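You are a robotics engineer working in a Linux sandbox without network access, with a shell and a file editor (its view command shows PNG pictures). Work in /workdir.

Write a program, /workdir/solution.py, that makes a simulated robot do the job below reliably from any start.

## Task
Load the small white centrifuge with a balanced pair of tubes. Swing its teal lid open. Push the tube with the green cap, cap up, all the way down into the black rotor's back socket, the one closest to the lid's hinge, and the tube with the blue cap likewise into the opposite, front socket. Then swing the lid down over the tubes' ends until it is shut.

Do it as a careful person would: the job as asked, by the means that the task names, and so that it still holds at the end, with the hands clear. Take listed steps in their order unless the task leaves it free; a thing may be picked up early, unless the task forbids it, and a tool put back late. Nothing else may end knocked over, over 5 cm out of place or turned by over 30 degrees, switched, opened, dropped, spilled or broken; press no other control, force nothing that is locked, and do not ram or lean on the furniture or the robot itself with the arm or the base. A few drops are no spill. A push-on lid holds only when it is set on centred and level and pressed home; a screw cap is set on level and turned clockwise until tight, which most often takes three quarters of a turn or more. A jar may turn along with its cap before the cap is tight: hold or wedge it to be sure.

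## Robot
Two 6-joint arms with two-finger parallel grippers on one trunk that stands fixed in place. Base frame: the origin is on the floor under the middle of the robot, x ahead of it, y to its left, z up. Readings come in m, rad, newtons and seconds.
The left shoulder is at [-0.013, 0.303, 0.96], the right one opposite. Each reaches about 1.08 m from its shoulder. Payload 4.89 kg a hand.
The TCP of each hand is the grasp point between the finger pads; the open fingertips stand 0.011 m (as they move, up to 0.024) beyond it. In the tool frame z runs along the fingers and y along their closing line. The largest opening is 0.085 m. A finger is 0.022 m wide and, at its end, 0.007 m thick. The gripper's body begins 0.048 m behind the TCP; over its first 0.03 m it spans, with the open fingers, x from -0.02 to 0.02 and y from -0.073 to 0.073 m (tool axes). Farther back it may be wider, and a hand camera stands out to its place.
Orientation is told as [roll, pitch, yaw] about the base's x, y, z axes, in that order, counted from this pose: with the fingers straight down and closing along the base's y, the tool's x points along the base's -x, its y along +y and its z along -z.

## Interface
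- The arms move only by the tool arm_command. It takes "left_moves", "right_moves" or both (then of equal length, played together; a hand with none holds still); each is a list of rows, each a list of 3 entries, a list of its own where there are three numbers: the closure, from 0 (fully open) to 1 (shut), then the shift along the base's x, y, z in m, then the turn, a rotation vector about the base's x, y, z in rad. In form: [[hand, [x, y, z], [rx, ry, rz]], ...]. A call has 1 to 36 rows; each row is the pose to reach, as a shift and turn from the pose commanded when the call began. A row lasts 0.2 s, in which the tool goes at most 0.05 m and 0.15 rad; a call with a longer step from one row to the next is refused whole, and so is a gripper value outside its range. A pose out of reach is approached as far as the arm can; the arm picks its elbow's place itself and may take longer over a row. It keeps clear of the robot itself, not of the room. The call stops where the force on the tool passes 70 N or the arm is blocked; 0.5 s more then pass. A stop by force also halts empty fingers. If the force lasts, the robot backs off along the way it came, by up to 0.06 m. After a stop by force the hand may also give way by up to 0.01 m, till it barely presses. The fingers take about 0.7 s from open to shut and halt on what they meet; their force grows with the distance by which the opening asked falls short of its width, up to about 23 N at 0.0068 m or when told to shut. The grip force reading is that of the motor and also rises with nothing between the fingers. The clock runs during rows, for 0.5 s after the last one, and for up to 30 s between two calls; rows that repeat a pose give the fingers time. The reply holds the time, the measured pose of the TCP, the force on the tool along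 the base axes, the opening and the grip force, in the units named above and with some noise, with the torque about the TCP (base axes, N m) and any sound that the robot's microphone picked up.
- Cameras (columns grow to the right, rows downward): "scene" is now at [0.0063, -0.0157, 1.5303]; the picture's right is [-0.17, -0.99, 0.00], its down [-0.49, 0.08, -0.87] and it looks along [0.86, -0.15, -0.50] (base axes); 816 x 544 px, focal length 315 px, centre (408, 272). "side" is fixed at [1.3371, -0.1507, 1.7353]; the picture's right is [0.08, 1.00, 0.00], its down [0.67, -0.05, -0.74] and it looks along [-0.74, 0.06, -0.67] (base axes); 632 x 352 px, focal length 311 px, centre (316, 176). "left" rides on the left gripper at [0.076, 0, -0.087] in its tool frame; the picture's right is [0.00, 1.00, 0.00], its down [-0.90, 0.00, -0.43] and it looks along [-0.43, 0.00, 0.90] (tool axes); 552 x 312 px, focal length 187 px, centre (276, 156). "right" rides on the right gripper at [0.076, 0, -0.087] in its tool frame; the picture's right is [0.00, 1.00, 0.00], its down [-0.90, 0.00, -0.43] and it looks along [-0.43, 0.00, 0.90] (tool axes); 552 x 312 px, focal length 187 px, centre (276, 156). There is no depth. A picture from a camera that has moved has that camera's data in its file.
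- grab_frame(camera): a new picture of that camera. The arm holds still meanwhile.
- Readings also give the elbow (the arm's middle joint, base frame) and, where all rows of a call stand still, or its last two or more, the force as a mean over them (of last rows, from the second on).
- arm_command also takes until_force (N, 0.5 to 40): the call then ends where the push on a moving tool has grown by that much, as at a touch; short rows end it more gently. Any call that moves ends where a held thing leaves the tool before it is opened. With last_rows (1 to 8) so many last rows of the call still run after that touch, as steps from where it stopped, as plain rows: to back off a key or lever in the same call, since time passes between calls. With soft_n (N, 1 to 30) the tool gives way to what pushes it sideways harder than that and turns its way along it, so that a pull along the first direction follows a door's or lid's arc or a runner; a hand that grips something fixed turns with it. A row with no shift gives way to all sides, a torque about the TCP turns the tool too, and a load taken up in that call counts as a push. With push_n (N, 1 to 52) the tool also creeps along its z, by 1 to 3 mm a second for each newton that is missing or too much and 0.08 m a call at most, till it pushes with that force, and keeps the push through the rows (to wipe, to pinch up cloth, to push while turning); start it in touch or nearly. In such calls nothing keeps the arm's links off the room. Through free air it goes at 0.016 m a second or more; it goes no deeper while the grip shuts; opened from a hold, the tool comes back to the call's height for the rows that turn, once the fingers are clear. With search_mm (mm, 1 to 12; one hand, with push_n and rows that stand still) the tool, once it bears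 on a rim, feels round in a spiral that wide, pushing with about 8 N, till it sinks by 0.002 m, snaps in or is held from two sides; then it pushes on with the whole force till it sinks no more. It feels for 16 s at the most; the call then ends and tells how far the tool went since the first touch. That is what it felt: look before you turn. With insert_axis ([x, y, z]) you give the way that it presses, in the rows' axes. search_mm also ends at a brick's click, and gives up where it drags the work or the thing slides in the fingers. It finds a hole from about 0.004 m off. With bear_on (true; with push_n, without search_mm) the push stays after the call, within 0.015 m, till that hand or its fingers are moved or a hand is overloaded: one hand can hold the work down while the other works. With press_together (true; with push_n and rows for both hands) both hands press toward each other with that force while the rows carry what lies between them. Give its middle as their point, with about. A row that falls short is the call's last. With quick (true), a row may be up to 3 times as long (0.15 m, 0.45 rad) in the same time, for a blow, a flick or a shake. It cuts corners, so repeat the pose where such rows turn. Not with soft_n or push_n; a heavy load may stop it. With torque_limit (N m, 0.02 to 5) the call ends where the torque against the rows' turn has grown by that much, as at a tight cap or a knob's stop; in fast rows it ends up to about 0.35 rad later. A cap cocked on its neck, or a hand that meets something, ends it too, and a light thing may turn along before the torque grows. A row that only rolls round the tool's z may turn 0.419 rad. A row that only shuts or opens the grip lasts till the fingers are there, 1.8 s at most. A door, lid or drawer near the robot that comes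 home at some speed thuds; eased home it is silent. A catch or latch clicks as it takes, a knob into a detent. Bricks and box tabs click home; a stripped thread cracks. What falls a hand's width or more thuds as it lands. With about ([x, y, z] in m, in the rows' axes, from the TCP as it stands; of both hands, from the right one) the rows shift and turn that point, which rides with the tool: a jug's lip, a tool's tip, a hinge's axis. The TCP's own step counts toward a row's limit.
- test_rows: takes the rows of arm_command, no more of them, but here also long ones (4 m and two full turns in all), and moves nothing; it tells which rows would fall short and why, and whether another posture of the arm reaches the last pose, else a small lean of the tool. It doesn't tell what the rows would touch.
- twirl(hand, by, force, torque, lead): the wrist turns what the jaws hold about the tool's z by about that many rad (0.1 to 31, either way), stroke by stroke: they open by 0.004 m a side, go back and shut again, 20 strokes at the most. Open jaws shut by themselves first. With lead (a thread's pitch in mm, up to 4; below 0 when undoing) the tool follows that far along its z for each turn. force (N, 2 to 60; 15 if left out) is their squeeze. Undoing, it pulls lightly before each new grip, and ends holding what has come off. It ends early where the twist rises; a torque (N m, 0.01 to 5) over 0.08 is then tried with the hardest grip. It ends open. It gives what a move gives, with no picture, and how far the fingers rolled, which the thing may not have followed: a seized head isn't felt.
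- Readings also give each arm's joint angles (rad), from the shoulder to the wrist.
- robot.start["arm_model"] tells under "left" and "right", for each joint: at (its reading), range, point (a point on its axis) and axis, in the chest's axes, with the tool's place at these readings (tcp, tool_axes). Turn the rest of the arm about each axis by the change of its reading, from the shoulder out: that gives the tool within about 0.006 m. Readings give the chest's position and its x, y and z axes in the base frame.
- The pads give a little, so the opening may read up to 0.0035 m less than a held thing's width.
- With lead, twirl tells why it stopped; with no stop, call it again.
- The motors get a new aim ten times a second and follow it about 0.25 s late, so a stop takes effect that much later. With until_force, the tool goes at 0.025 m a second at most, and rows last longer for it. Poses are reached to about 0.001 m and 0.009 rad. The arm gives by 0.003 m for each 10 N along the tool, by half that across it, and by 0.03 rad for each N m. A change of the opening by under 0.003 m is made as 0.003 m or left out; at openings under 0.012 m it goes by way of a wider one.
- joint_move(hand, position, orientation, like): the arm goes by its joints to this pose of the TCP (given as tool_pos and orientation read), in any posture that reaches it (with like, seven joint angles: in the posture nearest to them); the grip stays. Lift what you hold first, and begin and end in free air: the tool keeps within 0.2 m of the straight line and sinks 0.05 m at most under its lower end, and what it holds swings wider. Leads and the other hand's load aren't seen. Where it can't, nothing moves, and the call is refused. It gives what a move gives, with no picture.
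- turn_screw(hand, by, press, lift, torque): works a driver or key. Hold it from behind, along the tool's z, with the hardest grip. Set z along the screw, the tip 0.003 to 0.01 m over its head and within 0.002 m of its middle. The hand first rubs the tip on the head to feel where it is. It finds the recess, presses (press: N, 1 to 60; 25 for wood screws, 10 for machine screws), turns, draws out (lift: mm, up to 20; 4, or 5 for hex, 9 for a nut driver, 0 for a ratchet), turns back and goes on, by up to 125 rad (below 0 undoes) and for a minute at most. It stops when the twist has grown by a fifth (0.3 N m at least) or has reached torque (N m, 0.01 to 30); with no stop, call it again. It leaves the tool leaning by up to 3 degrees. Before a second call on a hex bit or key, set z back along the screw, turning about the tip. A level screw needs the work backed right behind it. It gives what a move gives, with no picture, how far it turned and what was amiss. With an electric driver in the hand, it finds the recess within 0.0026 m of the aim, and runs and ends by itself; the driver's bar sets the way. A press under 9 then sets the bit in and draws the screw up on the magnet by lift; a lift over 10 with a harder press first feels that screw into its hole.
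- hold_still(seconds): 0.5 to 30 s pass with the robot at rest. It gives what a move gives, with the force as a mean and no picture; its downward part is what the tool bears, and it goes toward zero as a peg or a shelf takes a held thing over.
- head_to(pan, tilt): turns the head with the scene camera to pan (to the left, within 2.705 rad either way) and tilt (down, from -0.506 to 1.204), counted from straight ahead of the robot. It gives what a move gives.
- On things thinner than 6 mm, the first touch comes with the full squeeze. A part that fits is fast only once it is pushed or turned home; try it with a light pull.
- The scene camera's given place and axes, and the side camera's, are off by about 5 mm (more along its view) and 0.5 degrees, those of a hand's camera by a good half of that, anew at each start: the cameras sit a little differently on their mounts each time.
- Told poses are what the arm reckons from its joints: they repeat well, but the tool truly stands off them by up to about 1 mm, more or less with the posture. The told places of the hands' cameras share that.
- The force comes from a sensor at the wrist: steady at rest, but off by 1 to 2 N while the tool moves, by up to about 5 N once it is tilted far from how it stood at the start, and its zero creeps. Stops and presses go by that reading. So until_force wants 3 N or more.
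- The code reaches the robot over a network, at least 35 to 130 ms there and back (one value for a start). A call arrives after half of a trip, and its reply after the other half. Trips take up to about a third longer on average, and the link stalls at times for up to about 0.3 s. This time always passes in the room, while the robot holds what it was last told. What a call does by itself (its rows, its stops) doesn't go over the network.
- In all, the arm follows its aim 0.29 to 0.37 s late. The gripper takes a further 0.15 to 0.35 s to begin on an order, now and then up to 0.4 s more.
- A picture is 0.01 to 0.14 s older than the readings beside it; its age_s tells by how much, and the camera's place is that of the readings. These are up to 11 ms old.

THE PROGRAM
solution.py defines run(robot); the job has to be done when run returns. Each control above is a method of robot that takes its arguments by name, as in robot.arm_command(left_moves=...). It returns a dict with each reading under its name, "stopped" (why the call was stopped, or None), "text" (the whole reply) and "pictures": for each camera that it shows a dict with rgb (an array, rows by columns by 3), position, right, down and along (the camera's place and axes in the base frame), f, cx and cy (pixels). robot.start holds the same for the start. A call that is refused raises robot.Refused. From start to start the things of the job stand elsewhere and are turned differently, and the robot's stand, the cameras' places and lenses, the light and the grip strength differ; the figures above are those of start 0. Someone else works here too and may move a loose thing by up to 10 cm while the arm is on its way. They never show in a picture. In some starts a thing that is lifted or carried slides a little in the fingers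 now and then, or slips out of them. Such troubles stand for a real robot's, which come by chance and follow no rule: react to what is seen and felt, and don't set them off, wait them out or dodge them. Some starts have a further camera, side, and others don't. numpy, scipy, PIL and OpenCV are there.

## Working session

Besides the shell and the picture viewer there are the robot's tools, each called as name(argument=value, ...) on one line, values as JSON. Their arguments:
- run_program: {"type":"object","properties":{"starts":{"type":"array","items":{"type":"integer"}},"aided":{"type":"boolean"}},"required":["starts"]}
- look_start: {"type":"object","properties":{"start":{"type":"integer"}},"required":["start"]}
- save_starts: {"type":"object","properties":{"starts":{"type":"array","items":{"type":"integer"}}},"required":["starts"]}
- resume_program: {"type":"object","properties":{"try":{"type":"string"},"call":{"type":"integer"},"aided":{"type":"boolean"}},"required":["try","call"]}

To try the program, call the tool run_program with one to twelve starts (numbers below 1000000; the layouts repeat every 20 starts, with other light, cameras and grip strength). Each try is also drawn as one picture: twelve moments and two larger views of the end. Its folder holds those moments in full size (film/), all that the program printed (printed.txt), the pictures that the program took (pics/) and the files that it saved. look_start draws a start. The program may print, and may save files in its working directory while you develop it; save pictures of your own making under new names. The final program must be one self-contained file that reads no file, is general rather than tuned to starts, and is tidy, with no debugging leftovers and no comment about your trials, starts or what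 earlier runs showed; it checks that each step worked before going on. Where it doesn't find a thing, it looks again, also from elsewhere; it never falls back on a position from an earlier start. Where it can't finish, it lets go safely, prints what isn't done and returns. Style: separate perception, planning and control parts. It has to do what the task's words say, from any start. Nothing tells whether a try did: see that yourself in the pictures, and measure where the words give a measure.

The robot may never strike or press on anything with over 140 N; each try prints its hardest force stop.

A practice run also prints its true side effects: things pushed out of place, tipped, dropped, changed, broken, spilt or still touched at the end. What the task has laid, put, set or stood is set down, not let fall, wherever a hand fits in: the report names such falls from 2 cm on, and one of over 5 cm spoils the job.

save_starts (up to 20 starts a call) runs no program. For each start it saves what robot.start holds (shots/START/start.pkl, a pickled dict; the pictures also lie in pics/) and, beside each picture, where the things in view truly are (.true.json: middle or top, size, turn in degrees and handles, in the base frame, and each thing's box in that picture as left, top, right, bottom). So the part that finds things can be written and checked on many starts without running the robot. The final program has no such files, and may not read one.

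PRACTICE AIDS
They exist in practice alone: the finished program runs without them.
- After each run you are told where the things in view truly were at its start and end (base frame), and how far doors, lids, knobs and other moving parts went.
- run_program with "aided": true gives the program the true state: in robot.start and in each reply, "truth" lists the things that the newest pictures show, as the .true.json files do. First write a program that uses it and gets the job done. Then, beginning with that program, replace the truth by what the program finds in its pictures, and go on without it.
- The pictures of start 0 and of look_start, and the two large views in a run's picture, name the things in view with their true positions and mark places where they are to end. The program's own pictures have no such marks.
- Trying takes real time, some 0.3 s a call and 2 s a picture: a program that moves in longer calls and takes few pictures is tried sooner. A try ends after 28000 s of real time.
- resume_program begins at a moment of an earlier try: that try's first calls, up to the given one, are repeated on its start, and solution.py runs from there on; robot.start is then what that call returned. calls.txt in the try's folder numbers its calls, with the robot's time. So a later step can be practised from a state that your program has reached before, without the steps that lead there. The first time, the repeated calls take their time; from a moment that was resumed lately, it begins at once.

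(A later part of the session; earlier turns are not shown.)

View /tmp/m2.png

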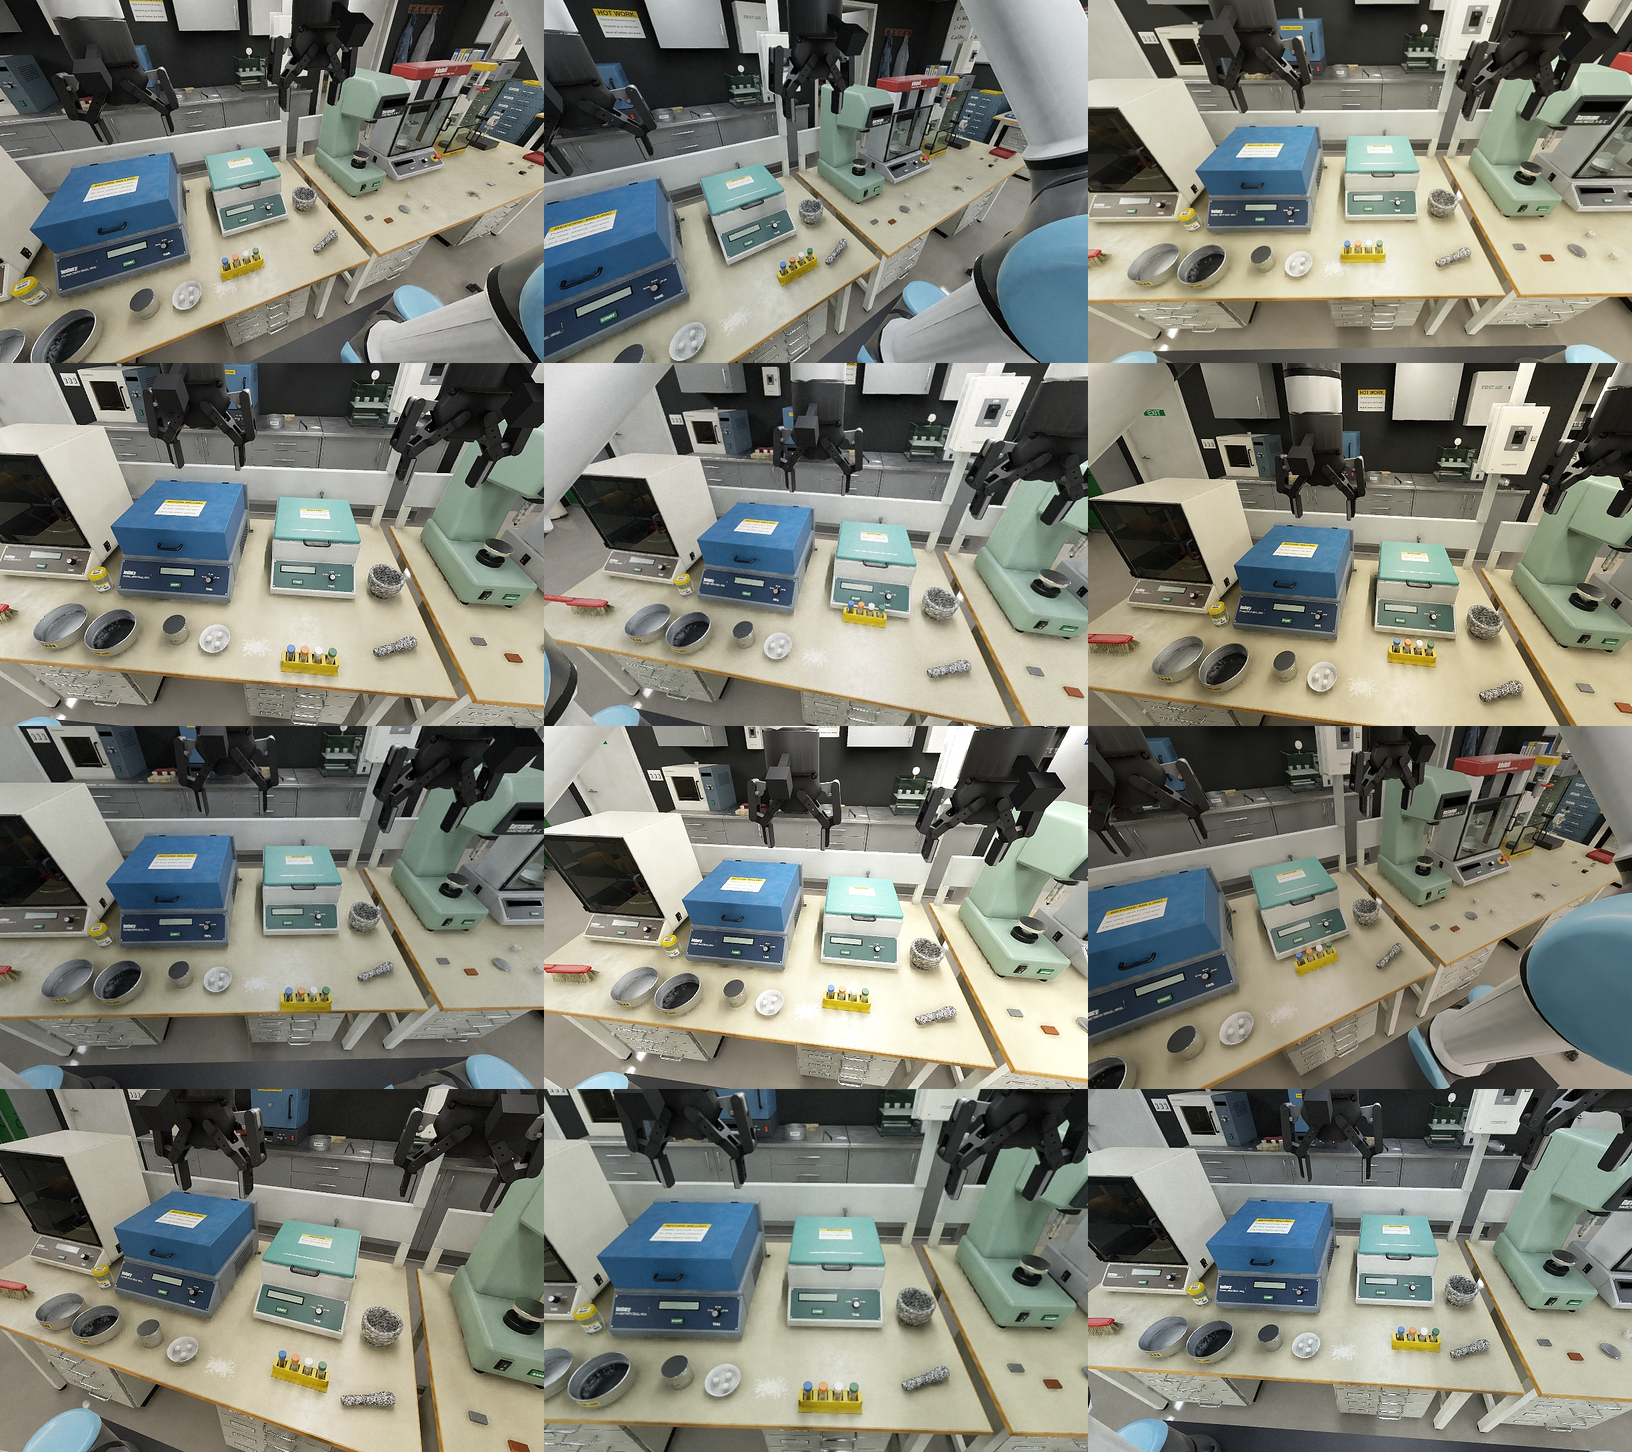

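View /tmp/z.png

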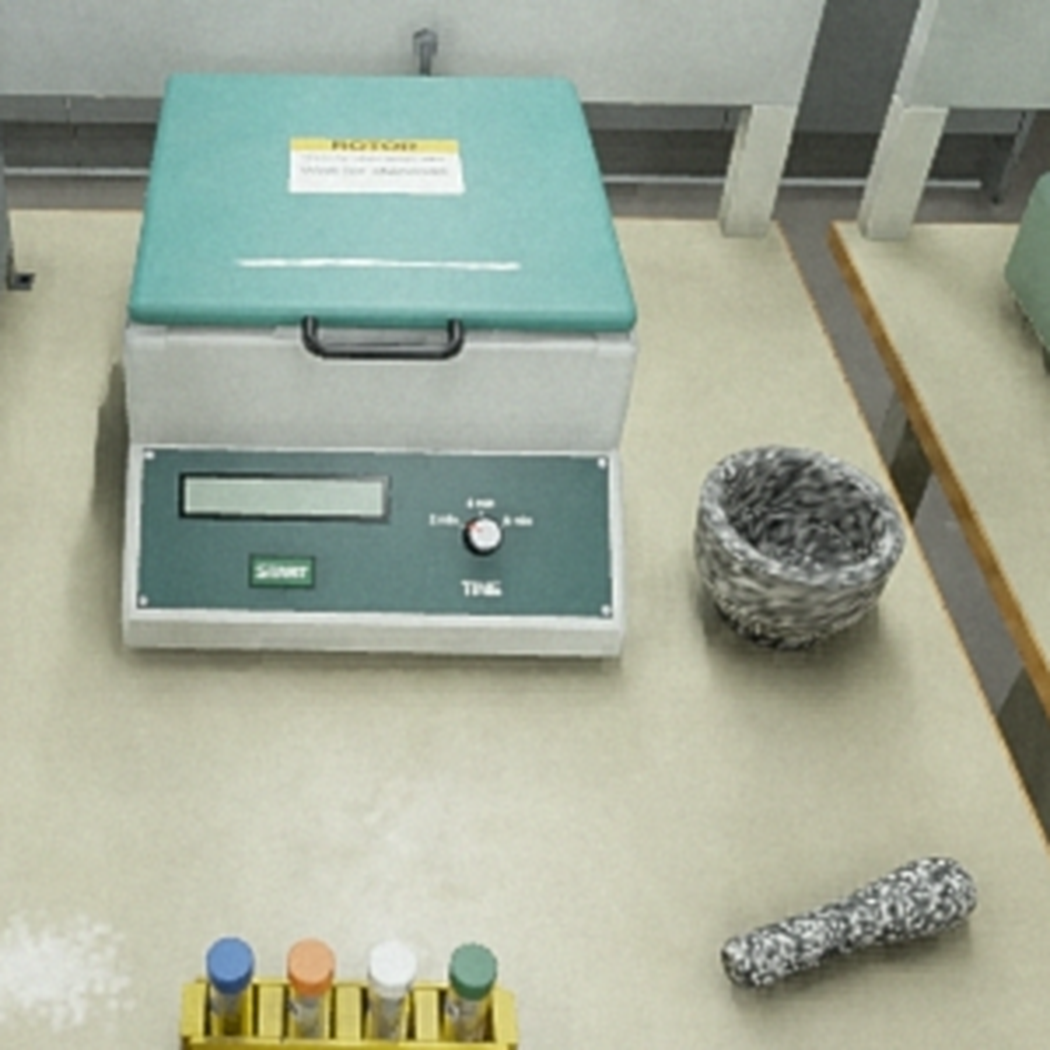

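```bash
mkdir -p /workdir/dev; cd /workdir/dev; cat > kin.py <<'EOF'
import numpy as np
from scipy.spatial.transform import Rotation as Rot
R0=np.diag([-1.,1,-1])
def rv(v): return Rot.from_rotvec(np.asarray(v,float)).as_matrix()
def rx(a): return rv([a,0,0])
def ry(a): return rv([0,a,0])
def rz(a): return rv([0,0,a])
class Kin:
    def __init__(s,start,hand):
        m=start['arm_model'][hand]; idx=[0,1,3,4,5,6]
        C=np.array(start['chest axes']).T; c=np.array(start['chest position'])
        s.q0=np.array(m['at'])[idx]; s.ax=np.array(m['axis'])[idx]; s.ax/=np.linalg.norm(s.ax,axis=1)[:,None]
        s.pt=np.array(m['point'])[idx]+c; s.tcp=np.array(m['tcp'])+c
        s.R=Rot.from_matrix(np.array(m['tool_axes']).T).as_matrix(); s.rng=np.array(m['range'])[idx]
    def fk(s,q):
        R=np.eye(3); t=np.zeros(3); P=[];A=[]
        for i in range(6):
            P.append(R@s.pt[i]+t);A.append(R@s.ax[i])
            Ri=rv(s.ax[i]*(q[i]-s.q0[i])); t=t+R@(s.pt[i]-Ri@s.pt[i]); R=R@Ri
        return R@s.tcp+t,R@s.R,np.array(P),np.array(A)
    def ik(s,p,R,q,lim=True,n=100):
        q=np.array(q,float)
        for k in range(n):
            pp,RR,P,A=s.fk(q)
            e=np.r_[p-pp,0.3*Rot.from_matrix(R@RR.T).as_rotvec()]
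            if np.linalg.norm(e)<1e-5:break
            J=np.vstack([np.cross(A,pp-P).T,0.3*A.T])
            dq=J.T@np.linalg.solve(J@J.T+1e-4*np.eye(6),e); dq*=min(1,0.3/max(abs(dq).max(),1e-9))
            q=q+dq
            if lim:q=np.clip(q,s.rng[:,0],s.rng[:,1])
            else: q[2]=max(q[2],0.035)
        return q,np.linalg.norm(e)
EOF
cat > t1.py <<'EOF'
from kin import *
import pickle
np.set_printoptions(precision=3,suppress=True,linewidth=200)
st=pickle.load(open('../shots/0/start.pkl','rb'))
K=Kin(st,'right')
def wristdist(p,R):
    # distance of wrist 1 from shoulder in arm plane
    w=p-0.242*R[:,2]; d=w-K.pt[0]; r=np.hypot(d[0],d[1]); a=np.arctan2(d[1],d[0])-np.arcsin(0.127/r)
    u=np.array([np.cos(a),np.sin(a),0]); n=np.array([-np.sin(a),np.cos(a),0])
    j5=np.cross(R[:,2],n); j5/=np.linalg.norm(j5)
    out=[]
    for sg in (1,-1):
        w1=d-0.127*n-sg*0.1*j5; out.append(np.linalg.norm(w1))
    return out
for piv in ([1.045,-0.15],[1.095,-0.15],[1.045,-0.05],[1.045,0.0]):
  for ang in (60,75,85,95):
    a=np.radians(ang); p=np.array([piv[0]-0.343*np.cos(a),piv[1],0.957+0.343*np.sin(a)])
    s=''
    for yaw in (0,15):
      for down in (45,30,15,0,-15):
        R=rz(np.radians(yaw))@ry(-np.radians(90-down))@R0
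        s+=' %.3f'%wristdist(p,R)[0]
      s+=' |'
    print(piv,ang,s)
print('sockets')
for piv in ([1.045,-0.15],[1.095,-0.15],[1.045,-0.05],[1.045,0.0]):
  for dx in (-0.22,-0.16,-0.10):
   for z in (0.93,1.03):
    p=np.array([piv[0]+dx,piv[1],z]); s=''
    for yaw in (0,20):
      for down in (90,75,60,45,30):
        R=rz(np.radians(yaw))@ry(-np.radians(90-down))@R0
        s+=' %.3f'%wristdist(p,R)[0]
      s+=' |'
    print(piv,dx,z,s)
EOF
python3 t1.py
```

```text
[1.045, -0.15] 60  0.730 0.683 0.654 0.649 0.667 | 0.721 0.671 0.640 0.633 0.651 |
[1.045, -0.15] 75  0.814 0.768 0.739 0.733 0.750 | 0.807 0.758 0.727 0.720 0.737 |
[1.045, -0.15] 85  0.868 0.822 0.794 0.789 0.806 | 0.861 0.813 0.784 0.777 0.795 |
[1.045, -0.15] 95  0.918 0.873 0.847 0.843 0.862 | 0.912 0.865 0.838 0.833 0.852 |
[1.095, -0.15] 60  0.770 0.724 0.697 0.693 0.713 | 0.762 0.714 0.685 0.679 0.698 |
[1.095, -0.15] 75  0.855 0.810 0.783 0.778 0.796 | 0.849 0.801 0.772 0.766 0.784 |
[1.095, -0.15] 85  0.910 0.865 0.839 0.834 0.853 | 0.903 0.857 0.829 0.824 0.843 |
[1.095, -0.15] 95  0.960 0.917 0.892 0.889 0.909 | 0.955 0.910 0.884 0.880 0.900 |
[1.045, -0.05] 60  0.768 0.724 0.699 0.697 0.717 | 0.755 0.707 0.678 0.673 0.691 |
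[1.045, -0.05] 75  0.849 0.805 0.779 0.775 0.794 | 0.838 0.790 0.761 0.755 0.772 |
[1.045, -0.05] 85  0.901 0.857 0.832 0.829 0.847 | 0.890 0.843 0.815 0.810 0.828 |
[1.045, -0.05] 95  0.949 0.906 0.883 0.881 0.900 | 0.939 0.894 0.868 0.864 0.883 |
[1.045, 0.0] 60  0.791 0.748 0.725 0.724 0.746 | 0.776 0.729 0.701 0.697 0.716 |
[1.045, 0.0] 75  0.870 0.827 0.802 0.800 0.820 | 0.856 0.810 0.782 0.776 0.794 |
[1.045, 0.0] 85  0.920 0.878 0.854 0.852 0.872 | 0.908 0.862 0.835 0.830 0.848 |
[1.045, 0.0] 95  0.968 0.926 0.904 0.903 0.923 | 0.956 0.912 0.886 0.883 0.902 |
sockets
[1.045, -0.15] -0.22 0.93  0.733 0.669 0.614 0.573 0.553 | 0.733 0.666 0.606 0.561 0.537 |
[1.045, -0.15] -0.22 1.03  0.768 0.703 0.642 0.594 0.563 | 0.768 0.699 0.635 0.582 0.547 |
[1.045, -0.15] -0.16 0.93  0.788 0.724 0.669 0.629 0.609 | 0.788 0.721 0.662 0.618 0.595 |
[1.045, -0.15] -0.16 1.03  0.820 0.755 0.696 0.648 0.618 | 0.820 0.752 0.689 0.637 0.605 |
[1.045, -0.15] -0.1 0.93  0.844 0.780 0.725 0.685 0.666 | 0.844 0.777 0.719 0.676 0.654 |
[1.045, -0.15] -0.1 1.03  0.874 0.809 0.750 0.702 0.674 | 0.874 0.806 0.744 0.694 0.662 |
[1.095, -0.15] -0.22 0.93  0.779 0.715 0.660 0.619 0.600 | 0.779 0.712 0.653 0.608 0.586 |
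[1.095, -0.15] -0.22 1.03  0.812 0.746 0.687 0.639 0.609 | 0.812 0.743 0.680 0.628 0.595 |
[1.095, -0.15] -0.16 0.93  0.834 0.771 0.716 0.676 0.656 | 0.834 0.768 0.710 0.666 0.644 |
[1.095, -0.15] -0.16 1.03  0.865 0.800 0.741 0.693 0.664 | 0.865 0.797 0.735 0.684 0.652 |
[1.095, -0.15] -0.1 0.93  0.891 0.827 0.772 0.732 0.713 | 0.891 0.825 0.767 0.724 0.703 |
[1.095, -0.15] -0.1 1.03  0.920 0.854 0.795 0.749 0.721 | 0.920 0.852 0.790 0.741 0.710 |
[1.045, -0.05] -0.22 0.93  0.770 0.710 0.657 0.619 0.602 | 0.770 0.704 0.645 0.601 0.579 |
[1.045, -0.05] -0.22 1.03  0.803 0.741 0.684 0.639 0.612 | 0.803 0.735 0.672 0.621 0.588 |
[1.045, -0.05] -0.16 0.93  0.823 0.762 0.710 0.672 0.654 | 0.823 0.757 0.699 0.656 0.634 |
[1.045, -0.05] -0.16 1.03  0.854 0.792 0.735 0.690 0.663 | 0.854 0.786 0.724 0.674 0.642 |
[1.045, -0.05] -0.1 0.93  0.877 0.816 0.763 0.725 0.708 | 0.877 0.811 0.753 0.711 0.689 |
[1.045, -0.05] -0.1 1.03  0.906 0.843 0.787 0.742 0.715 | 0.906 0.839 0.777 0.728 0.697 |
[1.045, 0.0] -0.22 0.93  0.792 0.734 0.683 0.646 0.631 | 0.792 0.726 0.669 0.626 0.604 |
[1.045, 0.0] -0.22 1.03  0.825 0.765 0.709 0.665 0.640 | 0.825 0.757 0.695 0.645 0.613 |
[1.045, 0.0] -0.16 0.93  0.844 0.785 0.734 0.697 0.681 | 0.844 0.778 0.721 0.678 0.657 |
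[1.045, 0.0] -0.16 1.03  0.875 0.814 0.758 0.715 0.689 | 0.875 0.807 0.745 0.696 0.665 |
[1.045, 0.0] -0.1 0.93  0.897 0.837 0.786 0.749 0.732 | 0.897 0.831 0.774 0.732 0.711 |
[1.045, 0.0] -0.1 1.03  0.926 0.864 0.809 0.765 0.740 | 0.926 0.858 0.797 0.748 0.718 |
```

```bash
cd /workdir/dev; cat > lib0.py <<'EOF'
import numpy as np, json, pickle
from scipy.spatial.transform import Rotation as Rot
np.set_printoptions(precision=4,suppress=True,linewidth=200)
R0=np.diag([-1.,1,-1])
def rv(v): return Rot.from_rotvec(np.asarray(v,float)).as_matrix()
def rx(a): return rv([a,0,0])
def ry(a): return rv([0,a,0])
def rz(a): return rv([0,0,a])
D=np.radians
def tool(down,yaw=0,roll=0): return rz(D(yaw))@ry(-D(90-down))@R0@rz(D(roll))
class Arm:
    def __init__(s,robot,hand):
        s.r=robot;s.h=hand;s.last=robot.start;s.g=float(np.clip(1-robot.start[hand+'_gripper_width']/0.085,0,1))
    @property
    def p(s): return np.array(s.last[s.h+'_tool_pos'])
    @property
    def R(s):
        a=s.last[s.h+'_orientation']; return rz(a[2])@ry(a[1])@rx(a[0])@R0
    @property
    def F(s): return np.array(s.last[s.h+'_force'])
    def show(s,tag=''):
        l=s.last;h=s.h
        print(tag,'t',l['clock'],'p',s.p,'z',s.R[:,2],'F',s.F,'T',l[h+'_ft_torque'],'w',l[h+'_gripper_width'],'gf',l[h+'_gripper_force'],'q',l[h+'_joint angles'],'STOP',l['stopped'],[ (t['now']) for t in l.get('truth',[]) if isinstance(t,dict) and 'now' in t])
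    def path(s,poses,g=None,step=0.04,turn=0.12,**kw):
        if g is not None:s.g=g
        seq=[];p,R=s.p,s.R
        for p1,R1 in poses:
            p1=np.asarray(p1,float);w=Rot.from_matrix(R1@R.T).as_rotvec()
            n=max(1,int(np.ceil(max(np.linalg.norm(p1-p)/step,np.linalg.norm(w)/turn))))
            for k in range(1,n+1): seq.append((p+(p1-p)*k/n,rv(w*k/n)@R))
            p,R=p1,R1
        p,R=s.p,s.R
        while seq:
            ch,seq=seq[:36],seq[36:]
            rows=[[s.g,(a-p).tolist(),Rot.from_matrix(b@R.T).as_rotvec().tolist()] for a,b in ch]
            s.last=s.r.arm_command(**{s.h+'_moves':rows},**kw)
            p,R=ch[-1]
            if s.last['stopped']:break
        return s.last
    def go(s,p,R=None,**kw): return s.path([(p,s.R if R is None else R)],**kw)
    def grip(s,g,n=1):
        s.g=g; s.last=s.r.arm_command(**{s.h+'_moves':[[g,[0,0,0],[0,0,0]]]*n}); return s.last
    def pic(s,cam=None):
        r=s.r.grab_frame(camera=cam or s.h); return r['pictures'][cam or s.h]
EOF
cat > e1.py <<'EOF'
def run(robot):
    A=Arm(robot,'right')
    tr=robot.start['truth']; print(tr)
    lid=[t for t in (tr['things'] if isinstance(tr,dict) else tr) if 'lid' in t['name']][0]
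    H=np.array(lid['handles'][0]); P=np.array(lid['pivot'])
    A.go(H+[-0.15,0,0.2],tool(60)); A.show('look'); print(A.last['text']); print(A.last.keys(), list(A.last.get('pictures',{})))
    A.pic()
    R=tool(30,0,90)
    A.go(H-0.08*R[:,2],R,g=0.65); A.show('pre'); A.pic(); A.pic('scene')
    A.go(H-0.002*R[:,2],R,until_force=6); A.show('at'); A.pic()
    A.grip(1);A.show('grip');A.pic()
    r=0.343
    def pose(a):
        return P+r*np.array([-np.cos(D(a)),0,np.sin(D(a))]), tool(30-20*a/75,0,90)
    for a0,a1 in ((0,1),(1,2),(2,5),(5,10),(10,25),(25,40),(40,55),(55,70),(70,78)):
        A.path([pose(a) for a in np.linspace(a0,a1,6)[1:]]); A.show('a%d'%a1)
        if A.last['stopped']: print(A.last['text']);break
        if a1 in (10,40,70): A.pic()
    A.pic('scene')
    A.grip(0.65);A.show('rel'); A.pic()
    A.go(A.p-0.08*A.R[:,2]);A.show('back');A.pic('scene')
    A.go(P+[-0.35,0,0.22],tool(60),g=0);A.show('l');A.pic()
    A.go(P+[-0.22,0,0.12],tool(75),g=0);A.show('l');A.pic()
    A.pic('side')
EOF
cat lib0.py e1.py > ../solution.py
```

```text
(no output)
```

run_program(starts=[2], aided=true)

```text
start 2: the program ran to its end; ended at 38 s after 31 calls; force stops 0; side effects: none; picture: runs/002_start2/film.png
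truly, at the start (base frame, m): centrifuge lid middle [0.885, -0.15, 0.957], turned to -0.0 degrees (shut 0.0, open 95.0); suspension tube middle [0.47, -0.246, 0.787], turned 180.0 degrees; suspension tube middle [0.47, -0.126, 0.787], turned 180.0 degrees
truly, at the end (base frame, m): centrifuge lid middle [1.013, -0.15, 1.114], turned to 78.4 degrees (shut 0.0, open 95.0); suspension tube middle [0.47, -0.246, 0.787], turned 180.0 degrees; centrifuge back socket top [0.942, -0.15, 0.85], turned -90.0 degrees; suspension tube middle [0.47, -0.126, 0.787], turned 180.0 degrees; centrifuge front socket top [0.818, -0.15, 0.85], turned -90.0 degrees; centrifuge rotor middle [0.88, -0.15, 0.851], turned to 0.0 degrees (shut 0.0, open 360.0); centrifuge timer dial middle [0.677, -0.22, 0.826], turned to 0.0 degrees (shut 0.0, open 120.0); centrifuge start key middle [0.664, -0.09, 0.802], slid to -0.0 (shut 0.0, open 0.003); mortar middle [0.7, -0.43, 0.785], turned 180.0 degrees
truly, parts that move: centrifuge lid turns from 0 (shut) to 95 (open) degrees: -0 at the start, -0 to 78.4 on the way, 78.4 at the end; centrifuge timer dial turns from 0 (shut) to 120 (open) degrees: 0 at the start, 0 to 0 on the way, 0 at the end; centrifuge start key slides from 0 (shut) to 3 (open) mm: -0 at the start, -0 to -0 on the way, -0 at the end; planetary mill timer dial turns from 0 (shut) to 120 (open) degrees: 0 at the start, 0 to 0 on the way, 0 at the end; centrifuge rotor turns from 0 (shut) to 360 (open) degrees: 0 at the start, 0 to 0 on the way, 0 at the end; powder bench breaker lever turns from -28 (shut) to 28 (open) degrees: 28 at the start, 28 to 28 on the way, 28 at the end
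0.293, 0.552, 0.0, 2.005, 3.581, 1.824, 1.717] STOP None [0.0, 0.0, -0.0, 0.0]
a2 t 15.4 p [ 0.7011 -0.1501  0.9723] z [ 0.8704 -0.0012 -0.4924] F [-3.9 -3.6 -1.4] T [-0.15, 0.26, 0.39] w 0.0095 gf 24.8 q [0.293, 0.529, 0.0, 2.002, 3.566, 1.827, 1.717] STOP None [2.4, 0.0, -0.0, 0.0]
a5 t 17.1 p [ 0.702  -0.1503  0.9856] z [ 0.8753 -0.0011 -0.4836] F [-9.7 -4.4 -5. ] T [-0.1, 0.37, 0.46] w 0.0095 gf 25.4 q [0.293, 0.51, 0.0, 1.997, 3.552, 1.829, 1.716] STOP None [4.6, 0.0, -0.0, 0.0]
a10 t 18.9 p [ 0.7064 -0.1502  1.0174] z [ 0.8889  0.0043 -0.458 ] F [-10.7  -4.9  -3.4] T [-0.05, 0.41, 0.34] w 0.0095 gf 25.1 q [0.291, 0.464, 0.0, 1.976, 3.517, 1.826, 1.707] STOP None [10.0, 0.0, -0.0, 0.0]
a25 t 20.7 p [ 0.7354 -0.1502  1.1034] z [ 0.9211 -0.0032 -0.3892] F [-7.6 -4.6 -2.2] T [-0.04, 0.33, 0.38] w 0.0095 gf 24.9 q [0.283, 0.398, 0.0, 1.852, 3.405, 1.834, 1.688] STOP None [25.3, 0.0, 0.0, -0.0]
a40 t 22.4 p [ 0.7839 -0.15    1.1767] z [ 0.9438 -0.0043 -0.3305] F [-4.2 -5.7 -2.6] T [0.11, 0.36, 0.05] w 0.0095 gf 24.5 q [0.262, 0.412, 0.0, 1.656, 3.292, 1.822, 1.663] STOP None [40.1, 0.0, 0.0, -0.0]
a55 t 24.5 p [ 0.8491 -0.1504  1.2371] z [ 0.963  -0.0037 -0.2694] F [-1.1 -4.6 -3.3] T [0.3, 0.39, 0.04] w 0.0095 gf 25.2 q [0.236, 0.503, 0.0, 1.395, 3.19, 1.803, 1.641] STOP None [55.1, 0.0]
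a70 t 26.2 p [ 0.9274 -0.1502  1.2784] z [ 0.9803 -0.0045 -0.1975] F [-1.9 -4.  -4. ] T [0.39, 0.43, -0.23] w 0.0095 gf 24.7 q [0.209, 0.675, 0.0, 1.058, 3.1, 1.78, 1.618] STOP None [70.2, 28.0, 0.0]
a78 t 28.1 p [ 0.9739 -0.1501  1.2917] z [ 0.9871 -0.0032 -0.1601] F [-1.8 -4.9 -5.9] T [0.53, 0.44, -0.18] w 0.01 gf 24.5 q [0.197, 0.808, 0.0, 0.819, 3.033, 1.77, 1.602] STOP None [78.4, 28.0]
rel t 29.9 p [ 0.9738 -0.1502  1.2925] z [ 0.9874 -0.0056 -0.1581] F [ 1.5 -1.1  3.4] T [0.05, 0.22, 0.27] w 0.03 gf 0.0 q [0.197, 0.808, 0.0, 0.817, 3.033, 1.77, 1.599] STOP None [78.4, 28.0]
back t 31.5 p [ 0.8946 -0.1479  1.3085] z [ 0.9887  0.0119 -0.1492] F [ 1.9 -0.9  1.4] T [0.06, 0.25, 0.24] w 0.0305 gf 0.0 q [0.218, 0.595, 0.0, 1.145, 3.157, 1.775, 1.588] STOP None [78.4, 28.0]
l t 35.3 p [ 0.6956 -0.1498  1.177 ] z [ 0.5029  0.004  -0.8643] F [ 0.3 -0.8  1.3] T [0.1, 0.14, 0.12] w 0.0848 gf 0.1 q [0.25, 0.206, 0.0, 1.464, 2.185, 1.691, 0.218] STOP None [78.4, 0.0, 0.0, -0.0]
l t 37.3 p [ 0.8252 -0.1496  1.0766] z [ 0.259  -0.007  -0.9659] F [-0.2 -0.2  0.2] T [0.02, -0.02, 0.05] w 0.0848 gf 0.0 q [0.19, 0.637, 0.0, 0.977, 1.871, 1.627, 0.183] STOP None [78.4, 0.0, 0.0, -0.0]
```

```bash
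cd /workdir/runs/002_start2; ls . pics film; head -c 5000 printed.txt; cat calls.txt | cut -c1-150 | head -40; cat > /workdir/dev/mont.py <<'EOF'
import sys
from PIL import Image, ImageDraw
# mont.py out cols scale files...
out,cols,sc=sys.argv[1],int(sys.argv[2]),float(sys.argv[3]); fs=sys.argv[4:]
ims=[Image.open(f).convert('RGB') for f in fs]
W=int(ims[0].width*sc);H=int(ims[0].height*sc)
M=Image.new('RGB',(W*cols,H*((len(ims)+cols-1)//cols)))
for i,(im,f) in enumerate(zip(ims,fs)):
    k=min(W/im.width,H/im.height); im=im.resize((int(im.width*k),int(im.height*k)),Image.LANCZOS)
    ImageDraw.Draw(im).text((3,3),'/'.join(f.split('/')[-3::2]),fill=(255,0,255))
    M.paste(im,((i%cols)*W,(i//cols)*H))
M.save(out)
EOF
```

```text
.:
calls.txt
film
film.png
pics
printed.txt
solution.py

film:
00_0s.png
01_6s.png
02_6s.png
03_12s.png
04_17s.png
05_22s.png
06_22s.png
07_28s.png
08_28s.png
09_32s.png
10_37s.png
11_38s.png

pics:
000_left.json
000_left.png
000_right.json
000_right.png
000_scene.json
000_scene.png
000_side.json
000_side.png
002_right.json
002_right.png
005_right.json
005_right.png
006_scene.json
006_scene.png
008_right.json
008_right.png
011_right.json
011_right.png
017_right.json
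017_right.png
021_right.json
021_right.png
024_right.json
024_right.png
027_scene.json
027_scene.png
029_right.json
029_right.png
031_scene.json
031_scene.png
033_right.json
033_right.png
036_right.json
036_right.png
037_side.json
037_side.png
[{'name': 'centrifuge lid', 'centre': [0.885, -0.15, 0.957], 'handles': [[0.702, -0.15, 0.957]], 'moves': 'turns', 'axis': [0.0, 1.0, 0.0], 'pivot': [1.045, -0.15, 0.957], 'now': -0.0, 'shut_open': [0.0, 95.0]}, {'name': 'suspension tube', 'centre': [0.47, -0.246, 0.787], 'size': [0.022, 0.022, 0.085], 'yaw': 180.0, 'tilt': 0, 'foot_top_z': [0.745, 0.83]}, {'name': 'suspension tube', 'centre': [0.47, -0.126, 0.787], 'size': [0.022, 0.022, 0.085], 'yaw': 180.0, 'tilt': 0, 'foot_top_z': [0.745, 0.83]}]
look t 2.5 p [ 0.5522 -0.1498  1.1571] z [ 0.4986 -0.005  -0.8668] F [ 0.3 -0.6  0.8] T [0.07, 0.09, 0.11] w 0.0853 gf 0.1 q [0.337, -0.08, 0.0, 1.815, 2.231, 1.742, 0.295] STOP None [-0.0, 0.0, -0.0]
clock: 2.5
left_tool_pos: [0.3846, 0.0512, 1.4113]
left_orientation: [0.0, 0.0, 0.0]
left_force: [0.5, 0.3, 0.6]
left_ft_torque: [-0.06, 0.04, 0.01]
left_gripper_width: 0.0853
left_gripper_force: 0.2
left_joint angles: [0.572, 0.234, 0.0, 0.541, 0.775, 1.571, 0.572]
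left_elbow: [0.1391, 0.3608, 1.3731]
right_tool_pos: [0.5522, -0.1498, 1.1571]
right_orientation: [-0.005, -0.522, 0.0]
right_force: [0.3, -0.6, 0.8]
right_ft_torque: [0.07, 0.09, 0.11]
right_gripper_width: 0.0853
right_gripper_force: 0.1
right_joint angles: [0.337, -0.08, 0.0, 1.815, 2.231, 1.742, 0.295]
right_elbow: [0.0249, -0.4249, 1.384]
right joints allow a turn about the tool's z of: [2.618, -3.316]
chest position: [0.0001, 0.0, 0.96]
chest axes: [[1.0, 0.0, 0.0], [0.0, 1.0, 0.0], [0.0, 0.0, 1.0]]
head pan, tilt: [-0.002, 0.668]
dict_keys(['stopped', 'text', 'clock', 'left_tool_pos', 'left_orientation', 'left_force', 'left_ft_torque', 'left_gripper_width', 'left_gripper_force', 'left_joint angles', 'left_elbow', 'right_tool_pos', 'right_orientation', 'right_force', 'right_ft_torque', 'right_gripper_width', 'right_gripper_force', 'right_joint angles', 'right_elbow', "right joints allow a turn about the tool's z of", 'chest position', 'chest axes', 'head pan, tilt', 'truth', 'pictures']) []
pre t 6.2 p [ 0.6324 -0.15    0.9968] z [ 0.8694  0.0016 -0.4941] F [ 0.5 -0.5  1.7] T [0.05, 0.25, 0.15] w 0.0295 gf 0.1 q [0.34, 0.382, 0.0, 2.159, 3.571, 1.864, 1.742] STOP None [-0.0, 0.0, -0.0, 0.0]
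at t 10.2 p [ 0.701  -0.1502  0.958 ] z [ 0.8649 -0.0002 -0.5019] F [ 1.1 -0.6  1.2] T [0.07, 0.23, 0.15] w 0.0295 gf 0.0 q [0.293, 0.555, 0.0, 2.005, 3.587, 1.822, 1.721] STOP None [-0.0, 0.0, -0.0, 0.0]
grip t 11.9 p [ 0.701  -0.1503  0.9579] z [ 0.8649  0.0005 -0.5019] F [ 0.9 -0.7  1.3] T [0.0, 0.24, 0.19] w 0.0095 gf 25.1 q [0.291, 0.555, 0.0, 2.005, 3.587, 1.822, 1.717] STOP None [-0.0, 0.0, -0.0, 0.0]
a1 t 13.7 p [ 0.701  -0.1503  0.9582] z [ 0.8634  0.     -0.5045] F [-2.9 -4.  -8.1] T [0.09, 0.33, 0.45] w 0.0095 gf 25.1 q [0.293, 0.552, 0.0, 2.005, 3.581, 1.824, 1.717] STOP None [0.0, 0.0, -0.0, 0.0]
a2 t 15.4 p [ 0.7011 -0.1501  0.9723] z [ 0.8704 -0.0012 -0.4924] F [-3.9 -3.6 -1.4] T [-0.15, 0.26, 0.39] w 0.0095 gf 24.8 q [0.293, 0.529, 0.0, 2.002, 3.566, 1.827, 1.717] STOP None [2.4, 0.0, -0.0, 0.0]
a5 t 17.1 p [ 0.702  -0.1503  0.9856] z [ 0.8753 -0.0011 -0.4836] F [-9.7 -4.4 -5. ] T [-0.1, 0.37, 0.46] w 0.0095 gf 25.4 q [0.293, 0.51, 0.0, 1.997, 3.552, 1.829, 1.716] STOP None [4.6, 0.0, -0.0, 0.0]
a10 t 18.9 p [ 0.7064 -0.1502  1.0174] z [ 0.8889  0.0043 -0.458 ] F [-10.7  -4.9  -3.4] T [-0.05, 0.41, 0.34] w 0.0095 gf 25.1 q [0.291, 0.464, 0.0, 1.976, 3.517, 1.826, 1.707] STOP None [10.0, 0.0, -0.0, 0.0]
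a25 t 20.7 p [ 0.7354 -0.1502  1.1034] z [ 0.9211 -0.0032 -0.3892] F [-7.6 -4.6 -2.2] T [-0.04, 0.33, 0.38] w 0.0095 gf 24.9 q [0.283, 0.398, 0.0, 1.852, 3.405, 1.834, 1.688] STOP None [25.3, 0.0, 0.0, -0.0]
a40 t 22.4 p [ 0.7839 -0.15    1.1767] z [ 0.9438 -0.0043 -0.3305] F [-4.2 -5.7 -2.6] T [0.11, 0.36, 0.05] w 0.0095 gf 24.5 q [0.262, 0.412, 0.0, 1.656, 3.292, 1.822, 1.663] STOP None [40.1, 0.0, 0.0, -0.0]
a55 t 24.5 p [ 0.8491 -0.1504  1.2371] z [ 0.963  -0.0037 -0.2694] F [-1.1 -4.6 -3.3] T [0.3, 0.39, 0.04] w 0.0095 gf 25.2 q [0.236, 0.503, 0.0, 1.395, 3.19, 1.803, 1.641] STOP None [55.1, 0.0]
a70 t 26.2 p [ 0.9274 -0.1502  1.2784] z [ 0.9803 -0.0045 -0.1975] F [-1.9 -4.  -4. ] T [0.39, 0.43, -0.23] w 0.0095 gf 24.7 q [0.209, 0.675, 0.0, 1.058, 3.1, 1.78, 1.618] STOP None [70.2, 28.0, 0.0]
a78 t 28.1 p [ 0.9739 -0.1501  1.2917] z [ 0.9871 -0.0032 -0.1601] F [-1.8 -4.9 -5.9] T [0.53, 0.44, -0.18] w 0.01 gf 24.5 q [0.197, 0.808, 0.0, 0.819, 3.033, 1.77, 1.602] STOP None [78.4, 28.0]
rel t 29.9 p [ 0.9738 -0.1502  1.2925] z [ 0.9874 -0.0056 -0.1581] F [ 1.5 -1.1  3.4] T [0.05, 0.22, 0.27] w 0.03 gf 0.0 q [0.197, 0.808, 0.0, 0.817, 3.033, 1.77, 1.599] STOP None [78.4, 28.0]
back t 31.5 p [ 0.8946 -0.1479  1.3085] z [ 0.9887  0.0119 -0.1492] F [ 1.9 -0.9  1.4] T [0.06, 0.25, 0.24] w 0.0305 gf 0.0 q [0.218, 0.595, 0.0, 1.145, 3.157, 1.775, 1.588] STOP None [78.4, 28.0]
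l t 35.3 p [ 0.6956 -0.1498  1.177 ] z [ 0.5029  0.004  -0.8643] F [ 0.3 -0.8  1.3] T [0.1, 0.14, 0.12] w 0.0848 gf 0.1 q [0.25, 0.206, 0.0, 1.464, 2.185, 1.691, 0.218] STOP None 1 2.5 s arm_command
2 2.6 s grab_frame
3 6.2 s arm_command
4 6.3 s grab_frame
5 6.4 s grab_frame
6 10.2 s arm_command
7 10.3 s grab_frame
8 11.9 s arm_command
9 12.0 s grab_frame
10 13.7 s arm_command
11 15.4 s arm_command
12 17.1 s arm_command
13 18.9 s arm_command
14 19.0 s grab_frame
15 20.7 s arm_command
16 22.4 s arm_command
17 22.6 s grab_frame
18 24.5 s arm_command
19 26.2 s arm_command
20 26.3 s grab_frame
21 28.1 s arm_command
22 28.1 s grab_frame
23 29.9 s arm_command
24 30.0 s grab_frame
25 31.5 s arm_command
26 31.6 s grab_frame
27 35.3 s arm_command
28 35.4 s grab_frame
29 37.3 s arm_command
30 37.4 s grab_frame
31 37.5 s grab_frame
```

View /workdir/runs/002_start2/film.png

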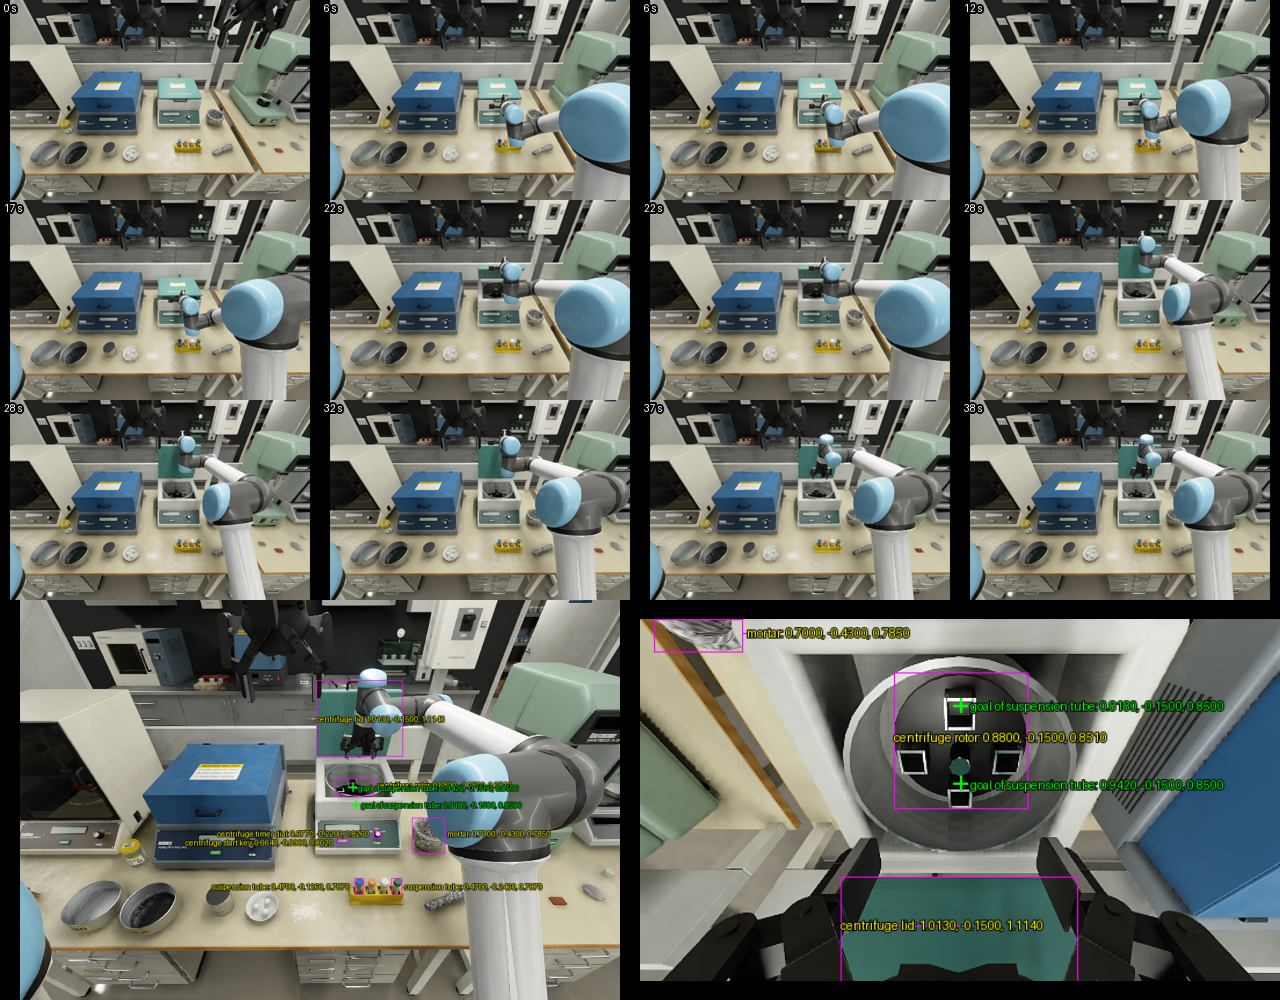

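```bash
cd /workdir/runs/002_start2/pics; python3 ../../../dev/mont.py /tmp/a.png 3 1 002_right.png 005_right.png 008_right.png 011_right.png 024_right.png 029_right.png; python3 -c "
from PIL import Image
M=Image.new('RGB',(1600,800))
M.paste(Image.open('036_right.png').crop((176,15,376,215)).resize((800,800),Image.LANCZOS),(0,0))
M.paste(Image.open('033_right.png').crop((196,60,356,220)).resize((800,800),Image.LANCZOS),(800,0))
M.save('/tmp/b.png')"; cat 036_right.json 033_right.json
```

```text
{"position": [0.729, -0.15, 1.1413], "right": [0.0032, 1.0, -0.0053], "down": [0.7593, 0.001, 0.6508], "along": [0.6507, -0.0061, -0.7592], "f": 187.3, "cx": 276.0, "cy": 156.0, "age_s": 0.054}{"position": [0.586, -0.1507, 1.2142], "right": [0.0006, 1.0, 0.0051], "down": [0.5631, -0.0046, 0.8263], "along": [0.8264, 0.0023, -0.5631], "f": 187.3, "cx": 276.0, "cy": 156.0, "age_s": 0.04}
```

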